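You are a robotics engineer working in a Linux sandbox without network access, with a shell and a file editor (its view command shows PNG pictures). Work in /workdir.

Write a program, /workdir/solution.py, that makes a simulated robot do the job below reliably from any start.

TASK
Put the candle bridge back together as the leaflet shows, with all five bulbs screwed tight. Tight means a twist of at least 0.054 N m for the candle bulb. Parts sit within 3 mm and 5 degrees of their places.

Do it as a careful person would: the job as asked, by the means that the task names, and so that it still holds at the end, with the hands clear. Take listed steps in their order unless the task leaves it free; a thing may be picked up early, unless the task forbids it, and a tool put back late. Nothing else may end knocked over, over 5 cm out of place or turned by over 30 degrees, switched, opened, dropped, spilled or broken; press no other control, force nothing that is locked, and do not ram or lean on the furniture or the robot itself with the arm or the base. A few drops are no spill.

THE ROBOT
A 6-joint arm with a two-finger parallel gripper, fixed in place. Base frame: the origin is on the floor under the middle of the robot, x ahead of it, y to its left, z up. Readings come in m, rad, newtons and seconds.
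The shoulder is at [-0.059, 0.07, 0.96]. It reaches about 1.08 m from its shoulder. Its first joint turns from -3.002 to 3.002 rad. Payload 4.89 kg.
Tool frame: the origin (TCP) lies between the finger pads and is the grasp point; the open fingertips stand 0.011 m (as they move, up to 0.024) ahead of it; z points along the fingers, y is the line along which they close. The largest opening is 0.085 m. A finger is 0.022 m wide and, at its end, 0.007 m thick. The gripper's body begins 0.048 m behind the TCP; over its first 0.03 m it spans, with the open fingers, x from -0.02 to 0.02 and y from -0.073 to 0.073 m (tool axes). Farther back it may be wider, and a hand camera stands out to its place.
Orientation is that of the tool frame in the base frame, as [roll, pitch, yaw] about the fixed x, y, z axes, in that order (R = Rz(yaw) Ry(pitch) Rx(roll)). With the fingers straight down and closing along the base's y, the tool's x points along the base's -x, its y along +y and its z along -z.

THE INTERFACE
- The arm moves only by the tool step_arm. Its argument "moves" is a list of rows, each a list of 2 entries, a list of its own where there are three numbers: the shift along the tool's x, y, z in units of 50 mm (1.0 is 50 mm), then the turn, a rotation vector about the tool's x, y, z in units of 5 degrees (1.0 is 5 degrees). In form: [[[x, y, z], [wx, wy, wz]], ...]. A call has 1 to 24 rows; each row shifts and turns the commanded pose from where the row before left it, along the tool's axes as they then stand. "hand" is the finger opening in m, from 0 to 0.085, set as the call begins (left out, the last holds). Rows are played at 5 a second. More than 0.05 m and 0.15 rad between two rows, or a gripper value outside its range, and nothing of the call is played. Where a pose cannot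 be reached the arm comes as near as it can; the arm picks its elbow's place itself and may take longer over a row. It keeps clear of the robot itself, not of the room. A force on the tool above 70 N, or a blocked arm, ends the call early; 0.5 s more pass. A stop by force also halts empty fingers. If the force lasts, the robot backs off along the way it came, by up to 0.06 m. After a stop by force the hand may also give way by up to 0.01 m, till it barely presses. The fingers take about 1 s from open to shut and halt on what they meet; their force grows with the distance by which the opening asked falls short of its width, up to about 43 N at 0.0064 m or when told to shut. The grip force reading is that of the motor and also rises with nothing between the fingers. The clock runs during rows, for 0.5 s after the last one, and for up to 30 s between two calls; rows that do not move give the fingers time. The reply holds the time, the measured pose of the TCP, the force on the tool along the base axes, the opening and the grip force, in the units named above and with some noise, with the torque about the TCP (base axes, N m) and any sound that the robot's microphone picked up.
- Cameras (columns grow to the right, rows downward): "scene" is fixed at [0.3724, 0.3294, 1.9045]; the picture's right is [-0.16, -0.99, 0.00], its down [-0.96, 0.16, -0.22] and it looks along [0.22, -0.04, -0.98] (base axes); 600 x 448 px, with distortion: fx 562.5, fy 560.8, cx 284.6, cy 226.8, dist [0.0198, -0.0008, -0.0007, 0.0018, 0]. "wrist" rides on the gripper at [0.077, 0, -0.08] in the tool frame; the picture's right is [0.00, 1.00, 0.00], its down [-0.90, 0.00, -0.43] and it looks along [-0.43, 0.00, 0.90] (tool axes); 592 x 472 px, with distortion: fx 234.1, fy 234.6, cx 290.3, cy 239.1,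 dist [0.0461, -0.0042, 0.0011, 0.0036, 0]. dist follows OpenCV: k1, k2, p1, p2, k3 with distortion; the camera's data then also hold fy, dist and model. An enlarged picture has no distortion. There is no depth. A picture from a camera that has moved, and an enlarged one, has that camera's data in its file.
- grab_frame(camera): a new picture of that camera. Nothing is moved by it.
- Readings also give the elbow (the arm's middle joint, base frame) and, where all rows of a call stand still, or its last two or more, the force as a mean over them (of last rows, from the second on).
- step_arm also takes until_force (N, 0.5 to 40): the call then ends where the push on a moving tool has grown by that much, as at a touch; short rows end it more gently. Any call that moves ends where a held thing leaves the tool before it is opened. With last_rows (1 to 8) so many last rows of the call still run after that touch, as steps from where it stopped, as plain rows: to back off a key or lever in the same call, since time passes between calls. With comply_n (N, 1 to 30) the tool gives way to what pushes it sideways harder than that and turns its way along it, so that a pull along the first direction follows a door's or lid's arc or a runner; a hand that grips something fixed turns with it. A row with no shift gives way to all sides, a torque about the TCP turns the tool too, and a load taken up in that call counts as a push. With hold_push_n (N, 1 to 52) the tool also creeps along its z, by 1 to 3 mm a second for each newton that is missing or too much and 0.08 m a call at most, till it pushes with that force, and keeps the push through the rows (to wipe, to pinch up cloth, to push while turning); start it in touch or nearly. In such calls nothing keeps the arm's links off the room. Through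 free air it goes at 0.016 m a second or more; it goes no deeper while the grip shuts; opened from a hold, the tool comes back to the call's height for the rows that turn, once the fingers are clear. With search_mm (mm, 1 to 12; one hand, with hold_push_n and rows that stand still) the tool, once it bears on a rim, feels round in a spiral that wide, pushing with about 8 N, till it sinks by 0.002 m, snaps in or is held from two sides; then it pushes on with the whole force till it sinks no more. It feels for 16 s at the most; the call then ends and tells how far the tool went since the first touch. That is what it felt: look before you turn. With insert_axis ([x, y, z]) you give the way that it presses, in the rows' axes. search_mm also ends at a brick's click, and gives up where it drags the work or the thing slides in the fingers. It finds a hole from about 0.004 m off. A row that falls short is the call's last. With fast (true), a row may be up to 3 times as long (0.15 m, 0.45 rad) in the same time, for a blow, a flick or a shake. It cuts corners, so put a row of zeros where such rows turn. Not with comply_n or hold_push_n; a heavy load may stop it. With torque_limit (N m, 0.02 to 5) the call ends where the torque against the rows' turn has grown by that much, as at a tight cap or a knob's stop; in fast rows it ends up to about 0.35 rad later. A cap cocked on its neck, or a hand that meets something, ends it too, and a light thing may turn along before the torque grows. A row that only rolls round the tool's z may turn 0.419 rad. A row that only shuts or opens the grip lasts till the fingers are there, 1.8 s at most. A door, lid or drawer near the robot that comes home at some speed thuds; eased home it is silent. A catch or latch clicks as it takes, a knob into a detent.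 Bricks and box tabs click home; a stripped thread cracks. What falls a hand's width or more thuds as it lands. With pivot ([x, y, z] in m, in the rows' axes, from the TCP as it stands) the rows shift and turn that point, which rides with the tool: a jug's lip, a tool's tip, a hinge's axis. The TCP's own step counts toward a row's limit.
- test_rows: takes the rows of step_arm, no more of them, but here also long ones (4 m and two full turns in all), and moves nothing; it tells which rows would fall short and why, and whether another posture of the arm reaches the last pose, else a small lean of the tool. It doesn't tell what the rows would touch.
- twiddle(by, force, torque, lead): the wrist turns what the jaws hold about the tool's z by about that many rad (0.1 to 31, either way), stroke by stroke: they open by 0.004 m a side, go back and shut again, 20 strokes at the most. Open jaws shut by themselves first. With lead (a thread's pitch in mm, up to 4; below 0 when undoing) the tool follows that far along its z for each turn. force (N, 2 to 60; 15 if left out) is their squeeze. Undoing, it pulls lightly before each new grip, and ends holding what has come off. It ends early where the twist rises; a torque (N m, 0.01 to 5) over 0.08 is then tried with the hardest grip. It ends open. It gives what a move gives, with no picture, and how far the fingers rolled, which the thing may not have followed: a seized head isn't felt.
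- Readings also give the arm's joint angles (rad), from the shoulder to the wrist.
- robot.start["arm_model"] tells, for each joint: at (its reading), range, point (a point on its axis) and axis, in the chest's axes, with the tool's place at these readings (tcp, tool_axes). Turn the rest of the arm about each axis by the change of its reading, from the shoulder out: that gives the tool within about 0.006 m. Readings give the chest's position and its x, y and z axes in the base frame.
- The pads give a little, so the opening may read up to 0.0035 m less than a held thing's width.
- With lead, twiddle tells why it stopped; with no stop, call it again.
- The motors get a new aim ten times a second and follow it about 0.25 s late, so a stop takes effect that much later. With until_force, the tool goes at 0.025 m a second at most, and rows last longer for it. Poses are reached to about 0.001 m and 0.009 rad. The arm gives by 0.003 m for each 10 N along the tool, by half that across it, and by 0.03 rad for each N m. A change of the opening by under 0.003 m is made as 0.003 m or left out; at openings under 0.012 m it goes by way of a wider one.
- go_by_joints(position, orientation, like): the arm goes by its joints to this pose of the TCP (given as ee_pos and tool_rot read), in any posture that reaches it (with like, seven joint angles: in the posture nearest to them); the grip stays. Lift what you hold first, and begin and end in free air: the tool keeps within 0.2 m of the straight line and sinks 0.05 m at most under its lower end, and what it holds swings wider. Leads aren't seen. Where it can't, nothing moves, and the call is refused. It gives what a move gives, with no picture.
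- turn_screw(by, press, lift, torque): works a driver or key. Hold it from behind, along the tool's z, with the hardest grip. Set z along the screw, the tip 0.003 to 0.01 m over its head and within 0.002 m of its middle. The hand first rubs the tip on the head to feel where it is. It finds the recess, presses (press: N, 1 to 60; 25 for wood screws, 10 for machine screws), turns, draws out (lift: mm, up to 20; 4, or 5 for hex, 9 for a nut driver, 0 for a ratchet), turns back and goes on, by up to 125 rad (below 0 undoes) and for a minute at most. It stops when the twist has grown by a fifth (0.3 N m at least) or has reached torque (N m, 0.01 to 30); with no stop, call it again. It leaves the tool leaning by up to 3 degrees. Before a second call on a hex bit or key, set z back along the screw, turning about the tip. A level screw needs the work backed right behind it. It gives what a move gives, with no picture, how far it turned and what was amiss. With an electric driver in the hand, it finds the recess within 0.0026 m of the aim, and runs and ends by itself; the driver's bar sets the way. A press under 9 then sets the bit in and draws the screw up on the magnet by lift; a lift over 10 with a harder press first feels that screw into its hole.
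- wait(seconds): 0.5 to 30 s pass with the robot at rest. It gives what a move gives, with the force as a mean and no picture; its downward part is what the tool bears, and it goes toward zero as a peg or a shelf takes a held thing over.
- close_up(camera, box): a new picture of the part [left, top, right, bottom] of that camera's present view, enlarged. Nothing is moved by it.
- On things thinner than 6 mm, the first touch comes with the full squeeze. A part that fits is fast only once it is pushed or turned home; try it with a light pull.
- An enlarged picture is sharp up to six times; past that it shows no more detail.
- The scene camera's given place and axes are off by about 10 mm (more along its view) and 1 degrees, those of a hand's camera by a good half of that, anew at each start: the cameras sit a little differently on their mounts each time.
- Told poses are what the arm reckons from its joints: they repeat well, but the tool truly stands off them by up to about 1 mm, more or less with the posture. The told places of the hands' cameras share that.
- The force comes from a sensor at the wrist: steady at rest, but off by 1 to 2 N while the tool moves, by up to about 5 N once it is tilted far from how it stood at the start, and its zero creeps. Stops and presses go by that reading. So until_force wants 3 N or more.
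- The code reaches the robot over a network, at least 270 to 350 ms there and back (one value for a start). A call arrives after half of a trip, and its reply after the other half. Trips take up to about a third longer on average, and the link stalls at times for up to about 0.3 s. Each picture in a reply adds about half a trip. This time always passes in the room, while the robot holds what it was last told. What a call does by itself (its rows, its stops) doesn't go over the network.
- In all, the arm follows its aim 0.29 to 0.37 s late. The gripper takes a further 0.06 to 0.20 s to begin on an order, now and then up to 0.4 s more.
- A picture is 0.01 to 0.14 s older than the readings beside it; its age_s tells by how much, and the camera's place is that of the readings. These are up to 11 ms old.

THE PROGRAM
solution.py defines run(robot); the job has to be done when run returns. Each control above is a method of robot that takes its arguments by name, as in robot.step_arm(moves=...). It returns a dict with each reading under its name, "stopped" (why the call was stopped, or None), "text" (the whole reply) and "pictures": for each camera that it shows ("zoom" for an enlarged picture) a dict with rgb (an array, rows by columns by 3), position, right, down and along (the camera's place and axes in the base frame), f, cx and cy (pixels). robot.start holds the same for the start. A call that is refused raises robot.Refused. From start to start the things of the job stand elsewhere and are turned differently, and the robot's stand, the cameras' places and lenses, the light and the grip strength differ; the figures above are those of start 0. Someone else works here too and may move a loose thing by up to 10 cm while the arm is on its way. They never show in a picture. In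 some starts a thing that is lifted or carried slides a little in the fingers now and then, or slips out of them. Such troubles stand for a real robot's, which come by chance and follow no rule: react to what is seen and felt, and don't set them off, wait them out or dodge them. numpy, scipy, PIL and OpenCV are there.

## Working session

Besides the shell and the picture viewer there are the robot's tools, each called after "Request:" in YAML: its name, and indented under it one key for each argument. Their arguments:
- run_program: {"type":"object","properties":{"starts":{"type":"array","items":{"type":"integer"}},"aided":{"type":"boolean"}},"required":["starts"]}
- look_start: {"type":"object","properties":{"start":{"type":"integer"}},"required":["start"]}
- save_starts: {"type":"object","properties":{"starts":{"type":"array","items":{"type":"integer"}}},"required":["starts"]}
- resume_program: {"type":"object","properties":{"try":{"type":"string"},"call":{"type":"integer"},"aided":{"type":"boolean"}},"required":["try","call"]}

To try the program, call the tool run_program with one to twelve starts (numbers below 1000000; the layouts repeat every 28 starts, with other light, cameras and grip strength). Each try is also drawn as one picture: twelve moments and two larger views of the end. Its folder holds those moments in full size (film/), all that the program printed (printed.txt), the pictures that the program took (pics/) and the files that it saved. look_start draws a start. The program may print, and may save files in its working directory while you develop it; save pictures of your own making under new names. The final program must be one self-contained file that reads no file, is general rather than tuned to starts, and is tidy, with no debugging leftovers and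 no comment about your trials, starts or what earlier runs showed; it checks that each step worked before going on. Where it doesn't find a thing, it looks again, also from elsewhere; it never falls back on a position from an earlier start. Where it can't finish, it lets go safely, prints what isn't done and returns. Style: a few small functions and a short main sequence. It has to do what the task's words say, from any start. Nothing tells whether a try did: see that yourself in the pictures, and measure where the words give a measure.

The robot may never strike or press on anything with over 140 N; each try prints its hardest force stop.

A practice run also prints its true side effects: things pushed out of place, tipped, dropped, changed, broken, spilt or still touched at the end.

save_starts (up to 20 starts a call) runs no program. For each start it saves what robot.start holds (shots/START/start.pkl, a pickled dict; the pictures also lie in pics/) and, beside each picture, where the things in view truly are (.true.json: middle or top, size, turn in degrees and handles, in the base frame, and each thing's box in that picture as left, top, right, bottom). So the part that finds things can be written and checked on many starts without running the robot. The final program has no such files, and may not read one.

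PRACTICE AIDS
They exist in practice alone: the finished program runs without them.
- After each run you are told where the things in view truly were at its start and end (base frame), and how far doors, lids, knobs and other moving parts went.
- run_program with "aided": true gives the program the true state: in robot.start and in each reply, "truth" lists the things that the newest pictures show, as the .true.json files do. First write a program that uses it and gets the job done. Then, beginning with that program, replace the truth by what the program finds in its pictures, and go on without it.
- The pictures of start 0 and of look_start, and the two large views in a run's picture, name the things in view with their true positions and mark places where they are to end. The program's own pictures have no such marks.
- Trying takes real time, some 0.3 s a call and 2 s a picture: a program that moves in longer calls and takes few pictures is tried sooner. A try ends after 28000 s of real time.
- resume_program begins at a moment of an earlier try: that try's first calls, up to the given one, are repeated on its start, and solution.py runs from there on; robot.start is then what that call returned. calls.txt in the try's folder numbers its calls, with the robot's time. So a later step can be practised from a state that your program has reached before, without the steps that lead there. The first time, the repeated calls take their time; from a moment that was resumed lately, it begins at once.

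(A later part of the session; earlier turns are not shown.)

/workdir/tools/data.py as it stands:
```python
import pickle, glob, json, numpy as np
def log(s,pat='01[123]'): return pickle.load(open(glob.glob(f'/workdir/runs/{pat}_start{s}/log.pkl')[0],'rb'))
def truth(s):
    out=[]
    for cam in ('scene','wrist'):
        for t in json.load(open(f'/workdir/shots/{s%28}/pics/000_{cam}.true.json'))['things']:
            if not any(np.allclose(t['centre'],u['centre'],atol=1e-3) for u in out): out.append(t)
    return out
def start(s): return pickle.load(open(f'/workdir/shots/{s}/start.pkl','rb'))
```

```bash
cd /workdir && cat src/50_fit.py src/60_scene.py
```

```text
# ---------------------------------------------------------------- fitting shapes to pictures

# A spread is a matrix whose rows are the likely errors of a pose: a shift and a turn, in the base frame.

def on_table(shift, yaw, height=0.0):
    return np.diag([shift, shift, height, 0, 0, yaw])


def free_pose(shift, lean):
    return np.diag([shift, shift, shift, lean, lean, lean])


def in_axes(frame):
    """Takes a spread from the axes of a frame to those of the base."""
    return np.kron(np.eye(2), frame[:3, :3].T)


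class ColourSearch:
    """Scores poses of a shape by how well its skin covers the pixels of its colours that nothing else explains."""

    def __init__(self, shape, views):
        self.shape = shape
        self.maps = {view: {name: view.colour(name).copy() for name, _, _ in shape.skin} for view in views}

    def rule_out(self, things, margin=2 * MM, but=None):
        for view, maps in self.maps.items():
            covered = view.silhouette(things, margin, but) > 0
            for image in maps.values():
                image[covered] = np.minimum(image[covered], 0)

    def tally(self, frames):
        """For each pose: the area (m2) that is seen in the right colour less that in a wrong one, and all that is seen."""
        matched, seen = np.zeros((2, len(frames)))
        middles = carry(frames, self.shape.middle[None])[:, 0]
        for view, maps in self.maps.items():
            near = np.flatnonzero(view.holds(middles, -length(self.shape.high - self.shape.middle) * view.focal / view.distance))
            towards_eye = unit(carry(inverse(frames[near]), view.eye[None])[:, 0] - self.shape.middle)
            for name, points, normals in self.shape.skin if len(near) else ():
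                pixels, depth = view.project(carry(frames[near], points))
                areas = np.maximum(towards_eye @ normals.T, 0) * (sample(view.depth, pixels) > depth - 2 * MM)
                matched[near] += dot(areas, sample(maps[name], pixels))
                seen[near] += areas.sum(-1)
        return matched, seen

    def match(self, frames):
        return self.tally(frames)[0]

    def share(self, thing):
        """The match of one thing as a share of its area in view, from -1 to 1."""
        matched, seen = self.tally(thing.pose[None])
        return matched[0] / max(seen[0], 1e-9)

    def seeds(self, frames):
        """The poses, each shifted sideways so that its skin lies behind some pixel of the shape's main colour."""
        rays = [view.rays(3.0 * np.argwhere(maps[self.shape.colour][::3, ::3] > 0.3)[:, ::-1]) for view, maps in self.maps.items()]
        eyes = np.repeat([view.eye for view in self.maps], [len(some) for some in rays], 0)
        if not len(eyes):
            return frames[:0]
        chosen = RANDOM.integers(len(eyes), size=len(frames))
        eyes, rays = eyes[chosen], np.vstack(rays)[chosen]
        skin = np.vstack([points for name, points, _ in self.shape.skin if name == self.shape.colour])
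        anchors = carry(frames, skin[RANDOM.integers(len(skin), size=(len(frames), 1))])[:, 0]
        spots = eyes + rays * ((anchors - eyes)[:, 2] / np.minimum(rays[:, 2], -0.05))[:, None]
        return shifted(frames, (spots - anchors) * [1, 1, 0])

    def best(self, seeds, spread, starts=4):
        """The best pose that is reached from the most promising seeds."""
        found = np.array([self.improve(seed, spread, tries=100) for seed in seeds[np.argsort(-self.match(seeds))[:starts]]])
        return found[self.match(found).argmax()]

    def improve(self, frame, spread, rounds=8, tries=200):
        about = carry(frame, self.shape.middle)
        return nudged(frame, climb(lambda c: self.match(nudged(frame, c, about)), spread, rounds, tries), about)


def climb(score, spread, rounds=8, tries=200):
    """Cross-entropy search for the change of pose that scores best."""
    best, mix = np.zeros(6), spread
    for _ in range(rounds):
        changes = best + RANDOM.standard_normal((tries, len(mix))) @ mix
        changes[0] = best
        elite = changes[np.argsort(-score(changes))[:tries // 10]]
        mix = np.vstack([0.9 * (elite - best) / np.sqrt(len(elite)), 0.3 * mix])
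        mix = np.linalg.qr(mix, mode='r')
        best = elite[:len(elite) // 2].mean(0)
    return best


class Edges:
    """The visible outline of a thing in one view, with the picture's edge strength across it."""
    SAMPLES = 41

    def __init__(self, thing, view, others, reach, held=False):
        points, tangents = thing.shape.outline(carry(inverse(thing.pose), view.eye))
        points, tangents = carry(thing.pose, points), tangents @ thing.pose[:3, :3].T
        pixels, depth = view.project(points)
        keep = sample(np.ones_like(view.free) if held else view.free, pixels) > 0.99
        keep[keep] = in_sight(points[keep], view.eye, [thing, *others])
        self.points, pixels, depth = points[keep], pixels[keep], depth[keep]
        self.view, self.count = view, keep.sum()
        if not self.count:
            return
        along = unit(view.project(self.points + 1e-4 * tangents[keep])[0] - pixels)
        across = along[:, ::-1] * [1, -1]
        self.pixel = depth / view.focal
        self.normals = np.column_stack([across, -dot(across, pixels - view.centre) / view.focal]) @ view.pose[:3, :3].T
        self.step = np.maximum(2 * reach / self.SAMPLES, 0.5 * self.pixel)
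        offsets = (np.arange(self.SAMPLES + 2) - self.SAMPLES // 2 - 1) * (self.step / self.pixel)[:, None]
        lines = pixels[:, None] + offsets[..., None] * across[:, None]
        tones = sum(sample(view.smooth, lines + k * along[:, None]) for k in (-2, 0, 2)) / 3 / view.camera.grey
        level = cv2.GaussianBlur(tones, (13, 1), 3, borderType=cv2.BORDER_REPLICATE)[:, 1:-1] + 0.05
        light = tones ** 2.2
        self.strength = np.tanh(length((light[:, 2:] - light[:, :-2]) / level ** 1.7) / 0.9)
        self.strength *= np.all((lines[:, 1:-1] > 1) & (lines[:, 1:-1] < np.array(view.free.shape[::-1]) - 2), -1)

    def slopes(self, about):
        """How the outline moves across itself as the thing shifts and turns about a point."""
        return np.hstack([self.normals, np.cross(self.points - about, self.normals)])

    def score(self, moves):
        at = np.clip(np.int32(moves / self.step + self.SAMPLES / 2), 0, self.SAMPLES - 1)
        return self.strength[np.arange(self.count), at].sum(-1)

    def nearest(self, tolerance):
        """Offset and strength of the picture's edge that best answers each point of the outline."""
        left, middle, right = self.strength[:, :-2], self.strength[:, 1:-1], self.strength[:, 2:]
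        peak = (middle > left) & (middle >= right) & (middle > 0.15)
        steps = np.arange(middle.shape[1]) - middle.shape[1] // 2
        offsets = (steps + 0.5 * (right - left) / np.maximum(2 * middle - left - right, 1e-6)) * self.step[:, None]
        tolerance = np.maximum(tolerance, self.pixel)[:, None]
        worth = peak * middle / (1 + (offsets / tolerance) ** 2) ** 2
        best = np.arange(self.count), worth.argmax(1)
        return np.where(peak[best], offsets[best], 0), worth[best]


def edges_of(thing, views, others, reach, held=False):
    found = [Edges(thing, view, [other for other in others if other is not thing], reach, held) for view in views]
    return [edges for edges in found if edges.count > 5]


def align(thing, views, others, spread, held=False):
    """Search the neighbourhood of a thing's pose for where its outline lies on edges."""
    outlines = edges_of(thing, views, others, 2.5 * length(spread[:, :3]).max(), held)
    about = thing.middle
    slopes = [edges.slopes(about) for edges in outlines]
    if outlines:
        change = climb(lambda c: sum(e.score(c @ s.T) for e, s in zip(outlines, slopes)), spread, tries=300)
        thing.pose = nudged(thing.pose, change, about)


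def refine(thing, views, others, spread, tolerances, mount_spread=np.zeros((6, 6)), held=False):
    """Least-squares fit of a thing (and, if wanted, the camera's mount) to the nearest edges, within tolerances in mm.

    Returns the share of the outline that is matched.
    """
    total = np.zeros(12)
    for tolerance in np.array(tolerances) * MM:
        outlines = edges_of(thing, views, others, 3 * tolerance, held)
        if not outlines:
            return 0.0
        rows = np.vstack([np.hstack([edges.slopes(thing.middle) @ spread.T,
                                     -edges.slopes(edges.view.eye) @ (mount_spread @ in_axes(edges.view.pose)).T])
                          for edges in outlines])
        offsets, worth = np.hstack([edges.nearest(tolerance) for edges in outlines])
        weighted = rows.T * worth / (np.concatenate([edges.pixel for edges in outlines]) ** 2 + (0.3 * MM) ** 2)
        change = np.linalg.solve(weighted @ rows + np.eye(12), weighted @ offsets - total)
        total += change
        thing.pose = nudged(thing.pose, change[:6] @ spread, thing.middle)
        outlines[0].view.camera.mount += change[6:] @ mount_spread
    return np.mean(ramp(worth, 0.05, 0.25))

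# ---------------------------------------------------------------- what stands on the table

MOUNT_SPREAD = np.diag([6 * MM, 6 * MM, 10 * MM, 0.7 * DEG, 0.7 * DEG, 0.7 * DEG])


def random_yaws(count):
    return pose(axes=turn(UP * RANDOM.uniform(0, 2 * np.pi, (count, 1))))


def standing_at(search, rest, count=4000):
    """The best pose by colour of a large thing, whose pose at the origin is given."""
    seeds = search.seeds(random_yaws(count) @ rest)
    return search.best(seeds, on_table(15 * MM, 8 * DEG)) if len(seeds) else None


def settle(thing, views, others):
    """Fit a large standing thing to its edges; returns how well it fits."""
    align(thing, views, others, on_table(8 * MM, 3 * DEG))
    return refine(thing, views, others, on_table(10 * MM, 3 * DEG, 2 * MM), (4, 2.5, 1.5))


def settle_either_way(shape, frame, views, others):
    """Fit a board as it stands and turned round; returns the better fit and the board."""
    tries = [Thing(shape, frame @ pose(axes=turn(UP * flip))) for flip in (0, np.pi)]
    return max(((settle(thing, views, others), thing) for thing in tries), key=lambda fit: fit[0])


def find_large(shape, rest, views, others):
    """Look for the bridge or the leaflet anywhere in the views."""
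    search = ColourSearch(shape, views)
    search.rule_out(others, 10 * MM)
    for _ in range(3):
        frame = standing_at(search, rest, 8000)
        thing = None if frame is None else Thing(shape, frame)
        if thing and settle(thing, views, others) > 0.35 and search.share(thing) > 0.35:
            return thing
    raise Trouble(f'the {shape.name} is not in view')


def find_boards(views, bridge):
    """The peg board, the hole board and the valve rack: three wooden slabs, told apart by their edges."""
    shapes = PEG_BOARD, HOLE_BOARD, VALVE_RACK
    slabs, searches = ColourSearch(HOLE_BOARD, views), [ColourSearch(shape, views) for shape in shapes]
    for search in slabs, *searches:
        search.rule_out([bridge])
    fits = []
    for _ in shapes:
        frame = standing_at(slabs, pose(bridge.pose[2, 3] * UP))
        if frame is None:
            raise Trouble('a board is not in view')
        slabs.rule_out([Thing(HOLE_BOARD, frame)], 20 * MM)
        fits.append([])
        for search in searches:
            nearby = search.improve(frame, on_table(10 * MM, 4 * DEG), 5, 80)
            support, board = settle_either_way(search.shape, nearby, views, [bridge])
            fits[-1].append((support + search.share(board), board))
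    best = max(([fits[slab][kind] for kind, slab in enumerate(order)] for order in itertools.permutations(range(3))),
               key=lambda choice: sum(score for score, _ in choice))
    if min(score for score, _ in best) < 1:
        raise Trouble('a board is not in view')
    return [thing for _, thing in best]


def seen_alone(bridge, view, others):
    """Where the bridge seems to stand in one view, whatever the camera's error; and how well it fits there."""
    alone = Thing(BRIDGE, bridge.pose)
    for edges in edges_of(alone, [view], others, 25 * MM):
        across = np.linalg.svd((view.eye - alone.middle)[None])[2][1:]
        shifts = np.array(list(itertools.product(np.arange(-25, 26) * MM, repeat=2))) @ across
        alone.pose = shifted(alone.pose, shifts[edges.score(shifts @ edges.normals.T).argmax()])
    return alone, refine(alone, [view], others, free_pose(8 * MM, 1.5 * DEG), (4, 3, 3, 2, 2, 1.5, 1, 1))


def calibrate(bridge, views, others):
    """Find the camera's true place on the hand from views of the bridge that differ in the hand's attitude."""
    camera = views[0].camera
    spread = np.concatenate([MOUNT_SPREAD.diagonal(), on_table(20 * MM, 2 * DEG, 20 * MM).diagonal()])

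    def errors(values):
        camera.mount, change = np.split(values * spread, 2)
        points = carry(nudged(bridge.pose, change, bridge.middle), BRIDGE_MARKS)
        return np.concatenate([values, *[(view.project(points)[0] - pixels).ravel() for view, pixels in seen]])

    for _ in range(2):
        fits = [(view, *seen_alone(bridge, view, others)) for view in views]
        seen = [(view, view.project(carry(alone.pose, BRIDGE_MARKS))[0]) for view, alone, support in fits if support > 0.6]
        camera.mount, change = np.split(least_squares(errors, np.zeros(12), loss='soft_l1').x * spread, 2)
        bridge.pose = nudged(bridge.pose, change, bridge.middle)
    return refine(bridge, views, others, on_table(5 * MM, 1 * DEG, 5 * MM), (2, 1.5, 1, 1, 0.7, 0.7, 0.7), MOUNT_SPREAD)
```

```bash
cd /workdir && cat src/65_parts.py src/70_plan.py src/80_job.py
```

```text
# ---------------------------------------------------------------- finding the loose parts

RESTING_LEANS = {RING: [0], FIR: [0, 0, 99], TOADSTOOL: [0, 0, 70], SLEEVE: [0, 0, 90], BULB: [90, 90, 90, 0]}
PEG_LENGTH = {RING: 0, SLEEVE: 0, FIR: 12 * MM, TOADSTOOL: 12 * MM, BULB: 10.3 * MM}


def set_down(shape, leans, floors):
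    """Poses of a part that leans by these angles, in random directions, with its lowest point at these heights."""
    frames = random_yaws(len(leans)) @ pose(axes=turn(X * leans[:, None]))
    return shifted(frames, (floors - carry(frames, shape.hull)[..., 2].min(1))[:, None] * UP)


def misfit(shape, frames, things):
    """How far the part floats over the things or sinks into them (a peg may be in a hole), for each pose."""
    gaps = distance_to(things, carry(frames, shape.hull), 30 * MM)
    peg = (shape.hull[:, 2] < PEG_LENGTH[shape] - 0.05 * MM) & (frames[:, 2, 2, None] > 0.98)
    return np.maximum(gaps.min(1), -np.where(peg, 0, gaps).min(1))


def end_over_end(part):
    return Thing(part.shape, nudged(part.pose, np.concatenate([[0, 0, 0], np.pi * part.pose[:3, 0]]), part.middle))


def fit_part(part, views, others, spread):
    """Fit a part that is roughly in place to the edges in the views; returns how well it fits."""
    views = [view for view in views if view.holds(part.middle)]
    align(part, views, others, spread / 2)
    return refine(part, views, others, spread, (1.5, 1, 0.6, 0.5))


def likeliest(search, seeds, spread, table, others):
    """The part that the best seeds lead to, either way round, and its merit from colour, edges and footing."""
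    shape, fits = search.shape, []
    seeds = seeds[np.argsort(-search.match(seeds))[:60]]
    seeds = seeds[np.argsort(np.maximum(misfit(shape, seeds, [table, *others]), 3 * MM), kind='stable')[:3]]
    first = Thing(shape, search.best(seeds, 1.7 * spread))
    for part in [first, end_over_end(first)] if shape in (RING, BULB) else [first]:
        part.pose = search.improve(part.pose, spread, 5, 100)
        support = fit_part(part, search.maps, others, spread + free_pose(0.3 * MM, 0.5 * DEG))
        unsound = ramp(misfit(shape, part.pose[None], [table, *others])[0], 2 * MM, 12 * MM)
        upside_down = part.axis[2] < -0.5
        fits.append((support + 0.3 * search.share(part) - 0.3 * unsound - 0.05 * upside_down, part))
    return max(fits, key=lambda fit: fit[0])


def find_kind(shape, views, table, known, region):
    """All parts of one kind whose middles lie in a region (a test for points)."""
    search, found, misses, count = ColourSearch(shape, views), [], 0, 1200
    search.rule_out(known, but='wood')
    search.rule_out([thing for thing in known if thing.shape is BRIDGE and shape is SLEEVE])
    one_side = sum(length(normals).sum() for _, _, normals in shape.skin) / 4

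    def seeds(leans):
        floors = table.pose[2, 3] + RANDOM.choice([0, 0, 0, 0, 11 * MM, 12 * MM, 21 * MM], count)
        frames = search.seeds(set_down(shape, leans * DEG, floors))
        return frames[region(carry(frames, shape.middle[None])[:, 0])]

    while misses < 4:
        resting, leaning = seeds(RANDOM.choice(RESTING_LEANS[shape], count)), seeds(RANDOM.uniform(0, 115, count))
        if min(len(resting), len(leaning)) < 3 or search.match(resting).max() < 0.12 * one_side:
            break
        merit, part = likeliest(search, resting, on_table(3 * MM, 7 * DEG), table, known + found)
        DEBUG.append([part, merit, 0])
        if merit < 1.05:
            other_merit, other = likeliest(search, leaning, free_pose(3 * MM, 7 * DEG), table, known + found)
            DEBUG[-1][2] = other_merit
            if other_merit > merit + 0.06:
                merit, part = other_merit, other
        DEBUG[-1][0] = part
        DEBUG[-1] += [search.share(part), misfit(shape, part.pose[None], [table, *known])[0], search.match(part.pose[None])[0] / one_side]
        if merit > 0.62 and search.share(part) > 0.1:
            found.append(part)
        else:
            misses += 1
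        search.rule_out([part])
    return found


def find_parts(views, table, known, region):
    """The loose parts that the views show in a region."""
    for view in views:
        view.hide_behind(known)
    found = []
    for shape in RESTING_LEANS:
        found += find_kind(shape, views, table, known + found, region)
    return found
DEBUG = []

# ---------------------------------------------------------------- planning paths and viewpoints

TRAVEL_ROOM = 25 * MM


def room_on_way(joints, opening, things, load=None):
    """Room for arm, hand and load (its hull in the tool frame) in each posture."""
    tools = tool_at(joints)
    room = np.minimum(room_for_arm(joints, things, TRAVEL_ROOM), room_for_hand(tools, opening, things, TRAVEL_ROOM))
    return room if load is None else np.minimum(room, distance_to(things, carry(tools, load), TRAVEL_ROOM).min(-1))


def postures_above(joints):
    """A posture itself, and some with the tool higher up, drawn in or set upright."""
    tool = tool_at(joints)
    inward = unit((SHOULDER - tool[:3, 3]) * [1, 1, 0])
    options = [joints]
    for rise in 0.04, 0.09, 0.15, 0.22, 0.3, 0.38:
        tries = joints_for(shifted(tool, rise * UP + np.array([0, 0.15, 0.4, 0.8])[:, None] * rise * inward))
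        options += list(tries[np.isfinite(tries[:, 0])][:1])
    swing, lift, bend, _, _, roll = joints
    options += [np.array([swing, lift - back, bend, lift - back + bend, np.pi / 2, roll]) for back in (0.25, 0.5)]
    return options + [joints - [0, back, 0, back, 0, 0] for back in (0.25, 0.5)]


def route(start, goal, opening, things, load=None):
    """The shortest clear way between two postures that is found over raised postures at both ends."""
    ends = tool_at(np.array([start, goal]))
    end_room = room_on_way(np.array([start, goal]), opening, things, load)
    ways = [np.array([start, first, last, goal]) for first in postures_above(start) for last in postures_above(goal)]
    for way in sorted(ways, key=lambda way: length(np.diff(tool_at(way)[:, :3, 3], axis=0)).sum()):
        rows = np.vstack([start, *[joint_line(a, b) for a, b in zip(way, way[1:]) if np.any(a != b)]])
        dense = np.vstack([np.linspace(a, b, 3, endpoint=False) for a, b in zip(rows, rows[1:])] + [goal])
        from_ends = length(tool_at(dense)[:, None, :3, 3] - ends[:, :3, 3])
        needed = np.minimum((end_room - 1 * MM + 0.15 * np.maximum(from_ends - 0.01, 0)).min(1), 0.9 * TRAVEL_ROOM)
        if np.all(room_on_way(dense, opening, things, load) >= np.maximum(needed, min(end_room.min() - 1 * MM, 3 * MM))):
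            return rows[1:]
    raise Trouble('no clear way for the arm')


def effort(start, joints):
    """A measure of how long the arm takes from one posture to others."""
    return length((joints - start) * [1, 1, 1, 0.6, 0.6, 0.4])


def viewpoints(arm, points, distance, slant, things, earlier=(), novelty=0.0):
    """Postures, best first, from which the camera sees the points at about this angle from the vertical.

    They look from another side than the earlier views; with novelty the hand is also turned differently.
    """
    grid = np.array(list(itertools.product(np.arange(0, 360, 30), (8, 22, 36, 50), np.arange(0, 360, 30), (1, 1.3))))
    outward = heading(grid[:, 0] * DEG, (90 - grid[:, 1]) * DEG)
    eyes = points.mean(0) + outward * distance * grid[:, 3:]
    gaze = pose(arm.camera_on_tool[:3, 3], turn(-9 * DEG * Y))
    tools = pose(eyes, axes_from(-outward, heading(grid[:, 2] * DEG))) @ inverse(gaze)
    joints = joints_for(tools)
    cost = 1.5 * np.abs(grid[:, 1] * DEG - slant) + 0.4 * effort(arm.joints, joints) + grid[:, 3]
    for view in earlier:
        cost += 3 * np.maximum(40 * DEG - angle(outward, view.eye - points.mean(0)), 0)
        cost += novelty * np.maximum(110 * DEG - length(turn_between(tools, view.tool)), 0)
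    order = np.flatnonzero(np.isfinite(cost) & (tools[:, 2, 2] < -0.5))
    order = order[room_on_way(joints[order], WIDE_OPEN, things) > 0.95 * TRAVEL_ROOM]
    places, index = np.unique(eyes[order], axis=0, return_inverse=True)
    hidden = 1 - in_sight(points + 0 * places[:, None], places[:, None], things).mean(-1)
    return joints[order[np.argsort(cost[order] + 4 * hidden[index.ravel()])]]


# ---------------------------------------------------------------- the job

TABLE_HEIGHT_GUESS = 0.74


def box_corners(middle, half):
    return middle + np.array(list(itertools.product((-1, 1), repeat=3))) * half


class Job:
    """The arm together with what it knows of the table."""

    def __init__(self, robot):
        self.arm = Arm(robot)
        self.bridge = self.table = self.leaflet = self.held = None
        self.boards, self.furniture, self.loose, self.placed = [], [], [], {}
        self.grip = np.eye(4)

    @property
    def solids(self):
        return [self.bridge, *self.boards, self.leaflet, *self.placed.values()]

    @property
    def fixed(self):
        return self.solids + self.furniture

    @property
    def things(self):
        return self.fixed + self.loose

    # ---- moving and looking

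    def travel(self, goal, opening=None):
        """Go to a posture on a clear way."""
        arm = self.arm
        load = self.held and carry(inverse(self.grip), self.held.shape.hull)
        rows = route(arm.joints, goal, max(arm.opening, opening or 0), self.things, load)
        stopped = arm.follow(tool_at(rows), **({} if opening is None else {'hand': opening}))
        if stopped:
            raise Trouble(stopped)

    def view_of(self, points, frame_points, distance, slant, earlier=(), novelty=0.0):
        """Go to a good viewpoint for some points and take a picture that holds the frame points."""
        for joints in viewpoints(self.arm, points, distance, slant, self.things, earlier, novelty)[:4]:
            try:
                self.travel(joints)
            except Trouble:
                continue
            return self.arm.look(frame_points)
        raise Trouble('no viewpoint can be reached')

    # ---- getting to know the table

    def overview(self, aim, turned=0.0):
        """Three wide views from high over the place at which the room's camera is aimed."""
        arm = self.arm
        bearing = np.arctan2(*(aim - SHOULDER)[1::-1]) + turned
        ahead, left = heading(bearing), heading(bearing + np.pi / 2)
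        middle = (SHOULDER + ahead * np.clip(length((aim - SHOULDER)[:2]) - 0.06, 0.4, 0.62)) * [1, 1, 0]
        height = aim[2] + 0.45
        arm.move(shifted(arm.tool, (height - arm.tool[2, 3]) * UP), 0.04, hand=WIDE_OPEN)
        views = []
        for side in np.array([1, 0, -1]) * np.copysign(0.27, (arm.tool[:3, 3] - middle) @ left):
            goal = joints_for(pose(middle + side * left + height * UP, axes_from(-UP, -ahead)))
            if np.isfinite(goal[0]):
                arm.follow(tool_at(joint_line(arm.joints, goal)))
                views.append(arm.look())
        return views

    def find_fixtures(self, views, aim):
        """Find bridge, boards, leaflet and table in wide views."""
        around = aim + 0.35 * np.sqrt(RANDOM.random((3000, 1))) * heading(RANDOM.uniform(0, 2 * np.pi, 3000))
        colours = np.vstack([sample(view.smooth * view.free[..., None], view.project(around)[0]) for view in views])
        colours = colours[colours.min(1) > 5]
        tint = np.ptp(np.log(colours), axis=1)
        self.arm.camera.grey = np.median(colours[tint < np.median(tint)], 0)
        self.bridge = find_large(BRIDGE, pose(aim[2] * UP), views, [])
        refine(self.bridge, views, [], on_table(10 * MM, 3 * DEG, 10 * MM), (4, 3, 2, 2), MOUNT_SPREAD)
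        self.boards = find_boards(views, self.bridge)
        leaning = pose(self.bridge.pose[2, 3] * UP, turn(X * LEAFLET_SLOPE))
        self.leaflet = find_large(LEAFLET, leaning, views, [self.bridge, *self.boards])
        self.locate_table()

    def locate_table(self):
        """The valve rack is fixed to the table, with its left side towards the bridge."""
        rack = self.boards[2]
        if carry(inverse(rack.pose), self.bridge.middle)[0] > 0:
            rack.pose = rack.pose @ pose(axes=turn(np.pi * UP))
        frame = rack.pose @ TABLE_FROM_RACK
        frame[2, 3] = self.bridge.pose[2, 3]
        self.table = Thing(TABLE, frame)
        self.furniture = [self.table, Thing(SURROUNDINGS, frame)]

    def get_bearings(self):
        """Find the large things, then calibrate the camera on the bridge and measure them again."""
        scene = self.arm.robot.start['pictures']['scene']
        aim = scene['position'] + np.array(scene['along']) * (TABLE_HEIGHT_GUESS - scene['position'][2]) / scene['along'][2]
        wide = []
        for turned in 0, 0.5, -0.5:
            wide += self.overview(aim, turned)
            try:
                self.find_fixtures(wide, aim)
                break
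            except Trouble as trouble:
                print(f'looking again: {trouble}')
        else:
            raise Trouble('the work place was not recognised')
        close, before = [], self.bridge.pose
        for distance, slant in (0.33, 10), (0.28, 40), (0.4, 40), (0.28, 40), (0.33, 25), (0.28, 40):
            marks = carry(self.bridge.pose, BRIDGE_MARKS) + 25 * MM * UP
            outline = carry(self.bridge.pose, BRIDGE.hull)
            close.append(self.view_of(marks, outline + 0.1 * (outline - self.bridge.middle), distance, slant * DEG, close, 1.0))
        self.support = calibrate(self.bridge, close, [self.leaflet])
        for thing in *self.boards, self.leaflet:
            thing.pose = self.bridge.pose @ inverse(before) @ thing.pose
        settle(self.leaflet, wide + close, [self.bridge])
        self.boards = [settle_either_way(b.shape, b.pose, wide + close, [self.bridge, self.leaflet])[1] for b in self.boards]
        self.locate_table()
        return wide + close

    def survey_views(self):
        """Views that cover the table's working part."""
        views = []
        for x, y in (0.19, 0.14), (0.19, 0.38), (0.51, 0.38), (0.51, 0.14), (0.83, 0.14), (0.83, 0.38):
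            patch = carry(self.table.pose, box_corners(np.array([x, y, 0.03]), np.array([0.19, 0.16, 0.02])))
            views.append(self.view_of((patch + patch.mean(0)) / 2, patch, 0.42, 5 * DEG))
        return views

    def on_the_table(self, points):
        local = carry(inverse(self.table.pose), points)
        return np.all((local > [0, -0.015, -0.01]) & (local < [1.05, 0.7, 0.25]), -1)

    def survey(self, views=()):
        """Find all loose parts anew."""
        self.loose = find_parts([*views, *self.survey_views()], self.table, self.solids, self.on_the_table)

    def inspect(self, part):
        """Look at a part from two sides, and find anew what lies around it."""
        middle, views = part.middle, []
        skin = carry(part.pose, part.shape.hull[::5])
        self.loose.remove(part)
        for slant in 20, 35:
            views.append(self.view_of(skin, box_corners(middle, np.array([0.07, 0.07, 0.03])), 0.25, slant * DEG, views))
            self.arm.look(skin + 0.3 * (skin - middle))
        self.loose.append(part)
```

```bash
cd /workdir && cat tools/lib.py exp/rec.py exp/e7.py tools/build.sh
```

```text
import glob, sys, time, pickle, os
exec(compile('\n'.join(open(f).read() for f in sorted(glob.glob('/workdir/src/*.py'))),'/workdir/build.py','exec'))
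open('/workdir/build.py','w').write('\n'.join(open(f).read() for f in sorted(glob.glob('/workdir/src/*.py'))))
sys.path.insert(0,'/workdir/tools')
from data import *
np.set_printoptions(suppress=True,linewidth=160,precision=3)
def draw(view,things,scale=1,held=(),crop=None,col=(0,255,255)):
    im=cv2.resize(view.rgb,None,fx=scale,fy=scale,interpolation=cv2.INTER_CUBIC)
    for t in things:
        e=Edges(t,view,[o for o in things if o is not t],0.001,t in held)
        if e.count:
            for u in (view.project(e.points)[0]+0.5)*scale-0.5: cv2.circle(im,(int(u[0]*16),int(u[1]*16)),12,col,-1,cv2.LINE_AA,4)
    return im
def sheet(ims,cols,f='/tmp/a.png',labels=None):
    h=max(i.shape[0] for i in ims); w=max(i.shape[1] for i in ims); rows=(len(ims)+cols-1)//cols
    M=np.zeros((h*rows,w*cols,3),np.uint8)
    for k,i in enumerate(ims):
        M[k//cols*h:k//cols*h+i.shape[0],k%cols*w:k%cols*w+i.shape[1]]=i
        if labels: cv2.putText(M,str(labels[k]),(k%cols*w+3,k//cols*h+14),0,0.45,(255,255,0),1,cv2.LINE_AA)
    cv2.imwrite(f,M[...,::-1])
def oldviews(L,cam,tag='tile'):
    return [View(cam,l['pic'],pose(l['p'],l['R']),l['w']) for l in L if l['tag']==tag or tag is None]
def fulls(L,cam):
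    F=[]
    for l in L:
        if l['tag']=='full':
            p=dict(l['pic']); K=np.array([[p['f'],0,p['cx']],[0,p['fy'],p['cy']],[0,0,1]]); K2=K.copy(); K2[0,0]=K2[1,1]=p['f']=p['f']*1.06
            p['rgb']=cv2.undistort(p['rgb'],K,np.array(p['dist']),None,K2); F.append(View(cam,p,pose(l['p'],l['R']),0.085))
    return F
def ortho(v,T,x0,x1,y0,y1,r,z=0):
    g=np.stack(np.meshgrid(np.arange(x0,x1,r),np.arange(y1,y0,-r),[z]),-1)[:,:,0]*MM
    uv=v.project(carry(T,g))[0].astype(np.float32); return cv2.remap(v.rgb,uv,None,cv2.INTER_LINEAR),cv2.remap(v.free,uv,None,cv2.INTER_LINEAR)
def ticks(o,x0,x1,y0,y1,r,step=100):
    for x in range(int(np.ceil(x0/step))*step,int(x1),step): u=int((x-x0)/r); cv2.line(o,(u,0),(u,8),(0,255,255)); cv2.putText(o,str(x),(u+2,18),0,0.35,(255,255,0))
    for y in range(int(np.ceil(y0/step))*step,int(y1),step): u=int((y1-y)/r); cv2.line(o,(0,u),(8,u),(0,255,255)); cv2.putText(o,str(y),(10,u+4),0,0.35,(255,255,0))
    return o
SHAPES={s.name:s for s in (RING,SLEEVE,BULB,FIR,TOADSTOOL,BRIDGE,PEG_BOARD,HOLE_BOARD,VALVE_RACK,LEAFLET,TABLE,SURROUNDINGS)}
def load(d,cam=None):
    """views (with .snap) and end snapshot of a run folder"""
    L=pickle.load(open(f'/workdir/runs/{d}/log.pkl','rb')); files=sorted(glob.glob(f'/workdir/runs/{d}/pics/*_zoom.png'),key=lambda f:int(os.path.basename(f).split('_')[0]))
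    cam=cam or Camera(); V=[]
    for l,f in zip([l for l in L if l[0]=='view'],files):
        p=dict(l[1]); p['rgb']=cv2.imread(f)[...,::-1].copy(); v=View(cam,p,l[2],l[3],*l[5:6]); v.snap=l[4]; v.meta=l[1]; V.append(v)
    end=L[-1][1]
    if end: cam.mount=end['mount'].copy(); cam.grey=end['grey']
    return V,end
def things_of(snap,key='fixed'): return [Thing(SHAPES[n],p.copy()) for n,p in snap[key]]
def classes(v):
    im=np.zeros(v.rgb.shape,np.float32)
    for n,c in (('brass',(255,160,0)),('cream',(0,200,255)),('white',(255,255,255)),('green',(0,255,0)),('red',(255,0,0))):
        im+=np.maximum(v.colour(n),0)[...,None]*np.array(c)
    return np.uint8(np.clip(im,0,255))
def recal(d):
    V,end=load(d); s=V[3].snap; V[0].camera.mount=s['mount'].copy(); T=things_of(s); bridge=T[0]; before=bridge.pose
    calibrate(bridge,V[3:9],[T[4]])
    for t in T[1:5]: t.pose=bridge.pose@inverse(before)@t.pose; settle(t,V[:9],T[:5])
    f=T[3].pose@TABLE_FROM_RACK; f[2,3]=bridge.pose[2,3]; T[5].pose=T[6].pose=f
    return V,T
def recal(d):
    V,end=load(d); s=V[3].snap; V[0].camera.mount=s['mount'].copy(); T=things_of(s); bridge=T[0]; before=bridge.pose
    calibrate(bridge,V[3:9],[T[4]])
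    for t in T[1:5]: t.pose=bridge.pose@inverse(before)@t.pose
    settle(T[4],V[:9],T[:1]); T[1:4]=[settle_either_way(b.shape,b.pose,V[:9],[T[0],T[4]])[1] for b in T[1:4]]
    if carry(inverse(T[3].pose),bridge.middle)[0]>0: T[3].pose=T[3].pose@pose(axes=turn(np.pi*UP))
    f=T[3].pose@TABLE_FROM_RACK; f[2,3]=bridge.pose[2,3]; T[5].pose=T[6].pose=f
    return V,T
def report(st,dbg,found,all=True):
    tr=truth(st)
    for p,m1,m2,sh,gap,m in dbg:
        c=[t for t in tr if t['name']==p.shape.name]; e=min(c,key=lambda t:length(t['centre']-p.middle)) if c else None
        d=(p.middle-e['centre'])*1e3 if e else None; near=e and length(d)<25; tilt=angle(p.axis,UP)/DEG
        if not all and p in found and max(m1,m2)>0.85 and (not near or (length(d)<4 and (abs(tilt-e['tilt'])<7 or abs(180-tilt-e['tilt'])<7 and p.shape is SLEEVE))): continue
        if not all and p not in found and max(m1,m2)<0.55 and not near: continue
        print('%s %-13s %.2f %.2f sh %5.2f gap %4.1f m %4.1f tilt %3.0f'%('+' if p in found else '-',p.shape.name,m1,m2,sh,gap*1e3,m,tilt), ('err %s tilt %d'%(np.round(d,1),e['tilt'])) if near else np.round(p.middle,3))
def close_sets(sts=(0,9,1,21),run='017'):
    """(start, part, its four close views, others)"""
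    out=[]
    for st in sts:
        V,end=load(f'{run}_start{st}'); T=things_of(end); L=things_of(end,'loose')
        for k,p in enumerate(L):
            C=V[15+4*k:19+4*k]; out.append((st,p,C,T[:6]+[q for q in L if q is not p]))
    return out


# ---- development recorder
import pickle, time, traceback
LOG = []
_vi = View.__init__
def _init(self, camera, picture, tool, opening, distance):
    _vi(self, camera, picture, tool, opening, distance)
    self.index = sum(1 for l in LOG if l[0] == 'view')
    LOG.append(('view', {k: v for k, v in picture.items() if k != 'rgb'}, tool, opening, snapshot(), distance))
View.__init__ = _init
JOB = [None]
def snapshot():
    j = JOB[0]
    if j is None or j.table is None: return None
    d = lambda t: (t.shape.name, t.pose.copy())
    return dict(mount=j.arm.camera.mount.copy(), grey=j.arm.camera.grey, fixed=[d(t) for t in [j.bridge, *j.boards, j.leaflet, *j.furniture, *j.placed.values()]], loose=[d(t) for t in j.loose],
                held=j.held and d(j.held), grip=j.grip.copy(), joints=j.arm.joints, placed=list(j.placed))
_ji = Job.__init__
def _jinit(self, robot):
    _ji(self, robot); JOB[0] = self
Job.__init__ = _jinit
def dump():
    LOG.append(('end', snapshot())); pickle.dump(LOG, open('log.pkl', 'wb'))
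def run(robot):
    job = Job(robot); t0=time.time()
    np.set_printoptions(suppress=True, precision=2, linewidth=150)
    try:
        V = job.get_bearings()
        job.survey(V[3:])
        print('sup %.2f'%job.support, np.round(job.bridge.pose[:3,3]*1e3,1), len(job.loose), 'cpu %.0f real %.0f'%(time.process_time(),time.time()-t0))
        for p in sorted(job.loose,key=lambda p:carry(inverse(job.table.pose),p.middle)[0]): job.inspect(p)
    except Exception: traceback.print_exc()
    dump(); print('real %.0f'%(time.time()-t0))
#!/bin/bash
cd /workdir; python3 - "$@" <<'P'
import glob,sys
s='\n'.join(open(f).read() for f in sorted(glob.glob('src/*.py')))
for f in sys.argv[1:]: s+='\n'+open(f).read()
compile(s,'solution.py','exec'); open('solution.py','w').write(s)
P
```

View /workdir/start0/pics/000_scene.png

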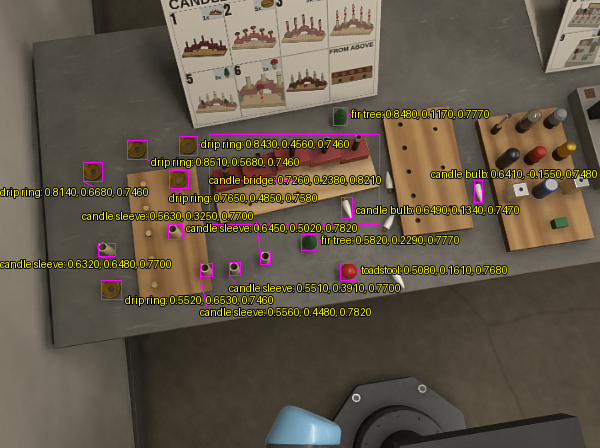

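```bash
cd /workdir && ls runs && ls runs/017_start0 runs/017_start0/film | head -40 && cat tools/data.py && cat exp/e4.py && cat runs/009*/printed.txt | cut -c1-300 | head -60
```

```text
002_start1
004_start0
005_start0
006_start0
007_start0
008_start0
009_start0
010_start4
011_start0
011_start1
011_start10
011_start11
011_start2
011_start3
011_start4
011_start5
011_start6
011_start7
011_start8
011_start9
012_start12
012_start13
012_start14
012_start15
012_start16
012_start17
012_start18
012_start19
012_start20
012_start21
012_start22
012_start23
013_start24
013_start25
013_start26
013_start27
014_start0
014_start10
014_start20
014_start23
015_start0
015_start10
016_start0
017_start0
017_start1
017_start21
017_start9
runs/017_start0:
calls.txt
film
film.png
log.pkl
pics
printed.txt
solution.py

runs/017_start0/film:
00_0s.png
01_12s.png
02_30s.png
03_44s.png
04_66s.png
05_93s.png
06_113s.png
07_130s.png
08_154s.png
09_174s.png
10_208s.png
11_231s.png
import pickle, glob, json, numpy as np
def log(s,pat='01[123]'): return pickle.load(open(glob.glob(f'/workdir/runs/{pat}_start{s}/log.pkl')[0],'rb'))
def truth(s):
    out=[]
    for cam in ('scene','wrist'):
        for t in json.load(open(f'/workdir/shots/{s%28}/pics/000_{cam}.true.json'))['things']:
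            if not any(np.allclose(t['centre'],u['centre'],atol=1e-3) for u in out): out.append(t)
    return out
def start(s): return pickle.load(open(f'/workdir/shots/{s}/start.pkl','rb'))
def run(robot):
    a=Arm(robot); a.verbose=True
    yaw=np.radians(-85.5); ex=np.array([np.cos(yaw),np.sin(yaw),0]); ey=np.cross(UP,ex); H=np.array([0.69362,0.23596,0.741]); 
    post=lambda k:H+0.062*ey+0.07*k*ex+UP*(0.163-0.027*abs(k))
    hole=lambda k:H+0.105*k*ex+UP*0.02
    def over(p,R): 
        a.go(np.r_[a.p[:2],max(a.p[2],1.0)]); jgo(a,np.r_[p[:2],1.0],R)
    def say(r): print('   >>',{k:v for k,v in r.items() if k not in('text','pictures','joint angles','elbow','chest position','chest axes','tool_rot',"joints allow a turn about the tool's z of")})
    def inhand(): a.zoom(a.p+a.R[:,2]*0.02,0.1,tag='hand')
    def pick(p,R,w):
        over(p,R); a.hand(w,1); a.go(p-0.04*R[:,2],R); a.go(p,R,until_force=5); a.hand(0,1); a.go(p+UP*0.1); inhand()
    def put(p,R,depth,w):
        over(p,R); a.go(p+0.005*UP,R); a.go(p+0.005*UP,R); inhand()
        say(a.go(p-UP*(depth+0.004),R,step=0.01,until_force=6)); print('   short by',(a.p[2]-p[2]+depth)*1e3); inhand()
    def release(w):
        a.hand(w,1); a.go(a.p-0.06*a.R[:,2])
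    R=down(0.3); pick(np.array([0.552,0.6545,0.741+0.0245]),R,0.06)
    put(post(1)+UP*0.0245,down(0.08),0.064,0.05); release(0.05)
    pick(np.array([0.563,0.3255,0.741+0.064]),down(0),0.04)
    put(post(1)+UP*0.064,down(0.08),0.060,0.03); release(0.03)
    # bulb
    t=np.array([np.cos(0.175),np.sin(0.175),0]); th=np.radians(45)
    R=frame(np.sin(th)*t-np.cos(th)*UP,UP); G=np.array([0.649,0.134,0.7485])+0.004*t; off=np.array([-0.004,0,0.020])
    pick(G-R@off,R,0.03)
    at=R.T@t; foot=off+0.021*at
    h=np.array([np.cos(0.08),np.sin(0.08),0]); R2=down(0.08,np.pi/2-th); print(R2@at)
    put(post(1)-R2@foot,R2,0.009,0.03); a.hand(0.03,1); inhand(); a.go(a.p-0.05*a.R[:,2]); a.zoom(post(1)+UP*0.02,0.08,tag='b')
    p=post(1)+UP*0.032; R=down(0.08); over(p,R); a.go(p+0.05*UP,R); a.go(p,R,until_force=5); inhand()
    for i in range(3):
        r=a.take(robot.twiddle(by=25,force=15,torque=0.07,lead=1.8)); say(r); print(r['text'][:600]); inhand()
    a.hand(0.04,1); a.go(a.p+UP*0.06); a.zoom(post(1)+UP*0.02,0.08,tag='b')
    pick(np.array([0.582,0.2285,0.741+0.043]),down(0),0.055)
    put(hole(-1)+UP*0.043,down(0.08+1.57),0.010,0.05); release(0.045)
    a.zoom(hole(-1),0.1)
    a.save()
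go n=2 t=1.3 real 0.4 err [0. 0. 0.] [0. 0. 0.] F [-0.1, 0.1, 0.1] w 0.0851 0.0 None
hand 0.06 0.0604 0.1 [-0.1, 0.1, 0.0] None
go n=6 t=8.7 real 1.5 err [0.6 0.5 0. ] [ 0.09 -0.11  0.2 ] F [0.0, 0.0, 0.0] w 0.0604 0.1 None
go n=3 t=11.7 real 1.0 err [ 0.4  0.7 -0.2] [ 0.02 -0.17  0.2 ] F [0.1, 0.1, 0.4] w 0.0604 0.0 None
hand 0 0.0 34.8 [0.1, 0.1, 0.3] None
go n=4 t=15.7 real 1.0 err [-0.1 -0.6  0.3] [-0.   -0.06  0.  ] F [0.1, 0.0, -0.8] w 0.0 35.0 None
go n=5 t=18.4 real 0.9 err [-0.2 -0.4 -0.5] [0. 0. 0.] F [-0.2, 0.1, -0.4] w 0.0 34.6 None
go n=4 t=24.0 real 0.8 err [-0.1  0.8  0. ] [-0.09  0.23  0.02] F [0.0, 0.0, 0.2] w 0.0 34.2 None
go n=2 t=25.4 real 0.9 err [ 0.5 -0.6  0.1] [ 0.02 -0.4  -0.03] F [-0.5, 0.3, -0.2] w 0.0 34.7 None
go n=9 t=27.6 real 1.0 err [ 0.1 -0.6 67. ] [-0.03 -0.29 -0.03] F [0.4, 0.1, 0.9] w 0.0 32.6 stopped in row 2: the force on the tool changed by as much as was asked; the commanded pose now lies on the row's line, as far along as the tool got
   >> {'stopped': "stopped in row 2: the force on the tool changed by as much as was asked; the commanded pose now lies on the row's line, as far along as the tool got", 't': 27.6, 'ee_pos': [0.761, 0.1704, 0.9005], 'ft_force': [0.4, 0.1, 0.9], 'ft_torque': [0.0, -0.03, 0.02], 'gripper_width': 0.0, 
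   short by 63.0
hand 0.05 0.0505 0.1 [-0.3, -0.3, 0.0] None
go n=3 t=31.7 real 0.9 err [-0.5  0.3  0. ] [ 0.07 -0.11 -0.  ] F [-0.1, -0.2, -0.5] w 0.0505 0.1 None
go n=2 t=33.2 real 0.5 err [ 0.6 -0.2 -0.1] [0. 0. 0.] F [-0.1, -0.3, -0.8] w 0.0505 0.0 None
hand 0.04 0.0399 0.0 [0.1, -0.5, -0.3] None
go n=5 t=39.1 real 0.7 err [-0.3 -0.5 -0.2] [ 0.09 -0.   -0.21] F [-0.4, -0.3, 0.2] w 0.0399 0.0 None
go n=2 t=42.0 real 0.9 err [-0.3  0.2  0.6] [0.09 0.11 0.32] F [-0.3, -0.1, -0.2] w 0.0399 0.2 None
hand 0 0.0182 42.4 [-0.1, -0.5, 0.6] None
go n=4 t=45.8 real 1.2 err [-0.7  0.1 -0.2] [0. 0. 0.] F [0.0, 0.1, -0.7] w 0.0182 42.5 None
go n=4 t=48.1 real 1.3 err [ 0.5  0.  -0.4] [0. 0. 0.] F [-0.3, -0.2, -0.5] w 0.0182 42.3 None
go n=3 t=52.0 real 1.0 err [ 0.2  0.4 -0. ] [ 0.09 -0.29 -0.32] F [-0.1, -0.1, -0.1] w 0.0182 42.8 None
go n=2 t=53.5 real 0.9 err [ 0.2  0.5 -0. ] [-0.03  0.17  0.2 ] F [0.2, 0.1, 0.1] w 0.0182 42.5 None
go n=8 t=58.1 real 2.9 err [ 0.3 -0.   1. ] [-0.03  0.17  0.2 ] F [-1.0, 0.5, 2.8] w 0.0182 42.7 None
   >> {'stopped': None, 't': 58.1, 'ee_pos': [0.7612, 0.171, 0.878], 'ft_force': [-1.0, 0.5, 2.8], 'ft_torque': [-0.07, -0.03, 0.01], 'gripper_width': 0.0182, 'grip_force': 42.7}
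   short by -3.000000000000058
hand 0.03 0.03 0.0 [-0.2, 0.3, 0.4] None
go n=3 t=62.1 real 0.9 err [-0.4 -0.7 -0.3] [0. 0. 0.] F [-0.1, -0.1, -0.5] w 0.03 0.2 None
go n=3 t=63.9 real 0.7 err [-0.5  0.4  0.4] [0. 0. 0.] F [0.2, 0.3, -0.7] w 0.03 0.1 None
hand 0.03 0.03 0.1 [0.2, 3.6, -3.9] None
go n=7 t=73.6 real 0.8 err [ 0.5 -0.2  0. ] [0.12 0.09 0.08] F [0.0, 2.9, -3.4] w 0.03 0.1 None
go n=2 t=76.4 real 0.9 err [ 0.7 -0.2 -0.1] [0.12 0.09 0.08] F [-0.3, 3.0, -3.5] w 0.03 0.1 None
hand 0 0.0149 42.9 [-0.6, 2.8, -3.6] None
go n=4 t=80.2 real 1.3 err [-0.8  1.1 -0.2] [-0.11 -0.   -0.  ] F [0.1, 3.2, -4.4] w 0.0149 43.0 None
[-1.53352111e-16 -2.23413860e-18 -1.00000000e+00]
go n=5 t=82.8 real 1.4 err [-0.3  0.3  0.1] [0.11 0.   0.  ] F [0.0, 2.7, -4.2] w 0.0149 43.0 None
go n=4 t=90.2 real 1.4 err [-0.2  0.7  1. ] [-0.15 -0.15  0.06] F [-0.3, 3.1, -3.4] w 0.0149 42.5 None
go n=2 t=91.7 real 0.9 err [-0.2 -0.1 -0.1] [-0.15  0.02  0.06] F [0.0, 3.2, -3.3] w 0.0149 42.6 None
go n=3 t=94.1 real 1.3 err [ 0.3 -0.3  8.1] [ 0.14 -0.21 -0.06] F [-0.8, 3.1, -3.0] w 0.0149 43.0 stopped in row 3: the force on the tool changed by as much as was asked; the commanded pose now lies on the row's line, as far along as the tool got
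   >> {'stopped': "stopped in row 3: the force on the tool changed by as much as was asked; the commanded pose now lies on the row's line, as far along as the tool got", 't': 94.1, 'ee_pos': [0.7443, 0.1694, 0.9044], 'ft_force': [-0.8, 3.1, -3.0], 'ft_torque': [-0.35, -0.36, -0.27], 'gripper_width':
   short by 4.08629150101524
hand 0.03 0.0304 0.2 [0.1, 2.8, -3.5] None
go n=3 t=98.4 real 0.6 err [ 0.1 -0.4 -0.1] [0. 0. 0.] F [0.2, 3.2, -3.9] w 0.0304 0.1 None
go n=3 t=100.7 real 0.6 err [0.7 0.2 0.3] [0. 0. 0.] F [0.3, 3.1, -4.0] w 0.0304 0.1 None
go n=3 t=104.6 real 0.6 err [ 0.4 -0.5  0.3] [-0.02 -0.17 -0.21] F [-0.5, 0.2, -0.4] w 0.0304 0.0 None
go n=3 t=108.0 real 1.1 err [-0.   0.1  0.2] [-0.02 -0.17 -0.21] F [-0.2, 0.2, 0.0] w 0.0304 0.1 None
   >> {'stopped': None, 't': 174.8, 'ee_pos': [0.7618, 0.171, 0.905], 'ft_force': [0.2, 0.5, -0.3], 'mean force': [0.13, 0.28, -0.16], 'ft_torque': [-0.08, 0.03, 0.0], 'gripper_width': 0.0224, 'grip_force': 0.0, 'fingers rolled': 18.326, 'strokes': 7}
t: 174.8
ee_pos: [0.7618, 0.171, 0.905]
tool_rot: [3.129, 0.007, 0.609]
ft_force: [0.2, 0.5, -0.3]
mean force: [0.13, 0.28, -0.16]
ft_torque: [-0.08, 0.03, 0.0]
gripper_width: 0.0224
grip_force: 0.0
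joint angles: [0.058, 0.632, 0.0, 1.351, 1.983, 1.585, 2.588]
elbow: [0.31, 0.0208, 1.303]
chest position: [-0.0, 0.0, 0.9598]
chest axes: [[1.0, 0.0, 0.0], [0.0, 1.0, 0.0], [0.0, 0.0, 1.0]]
fingers rolled: 18.326
```

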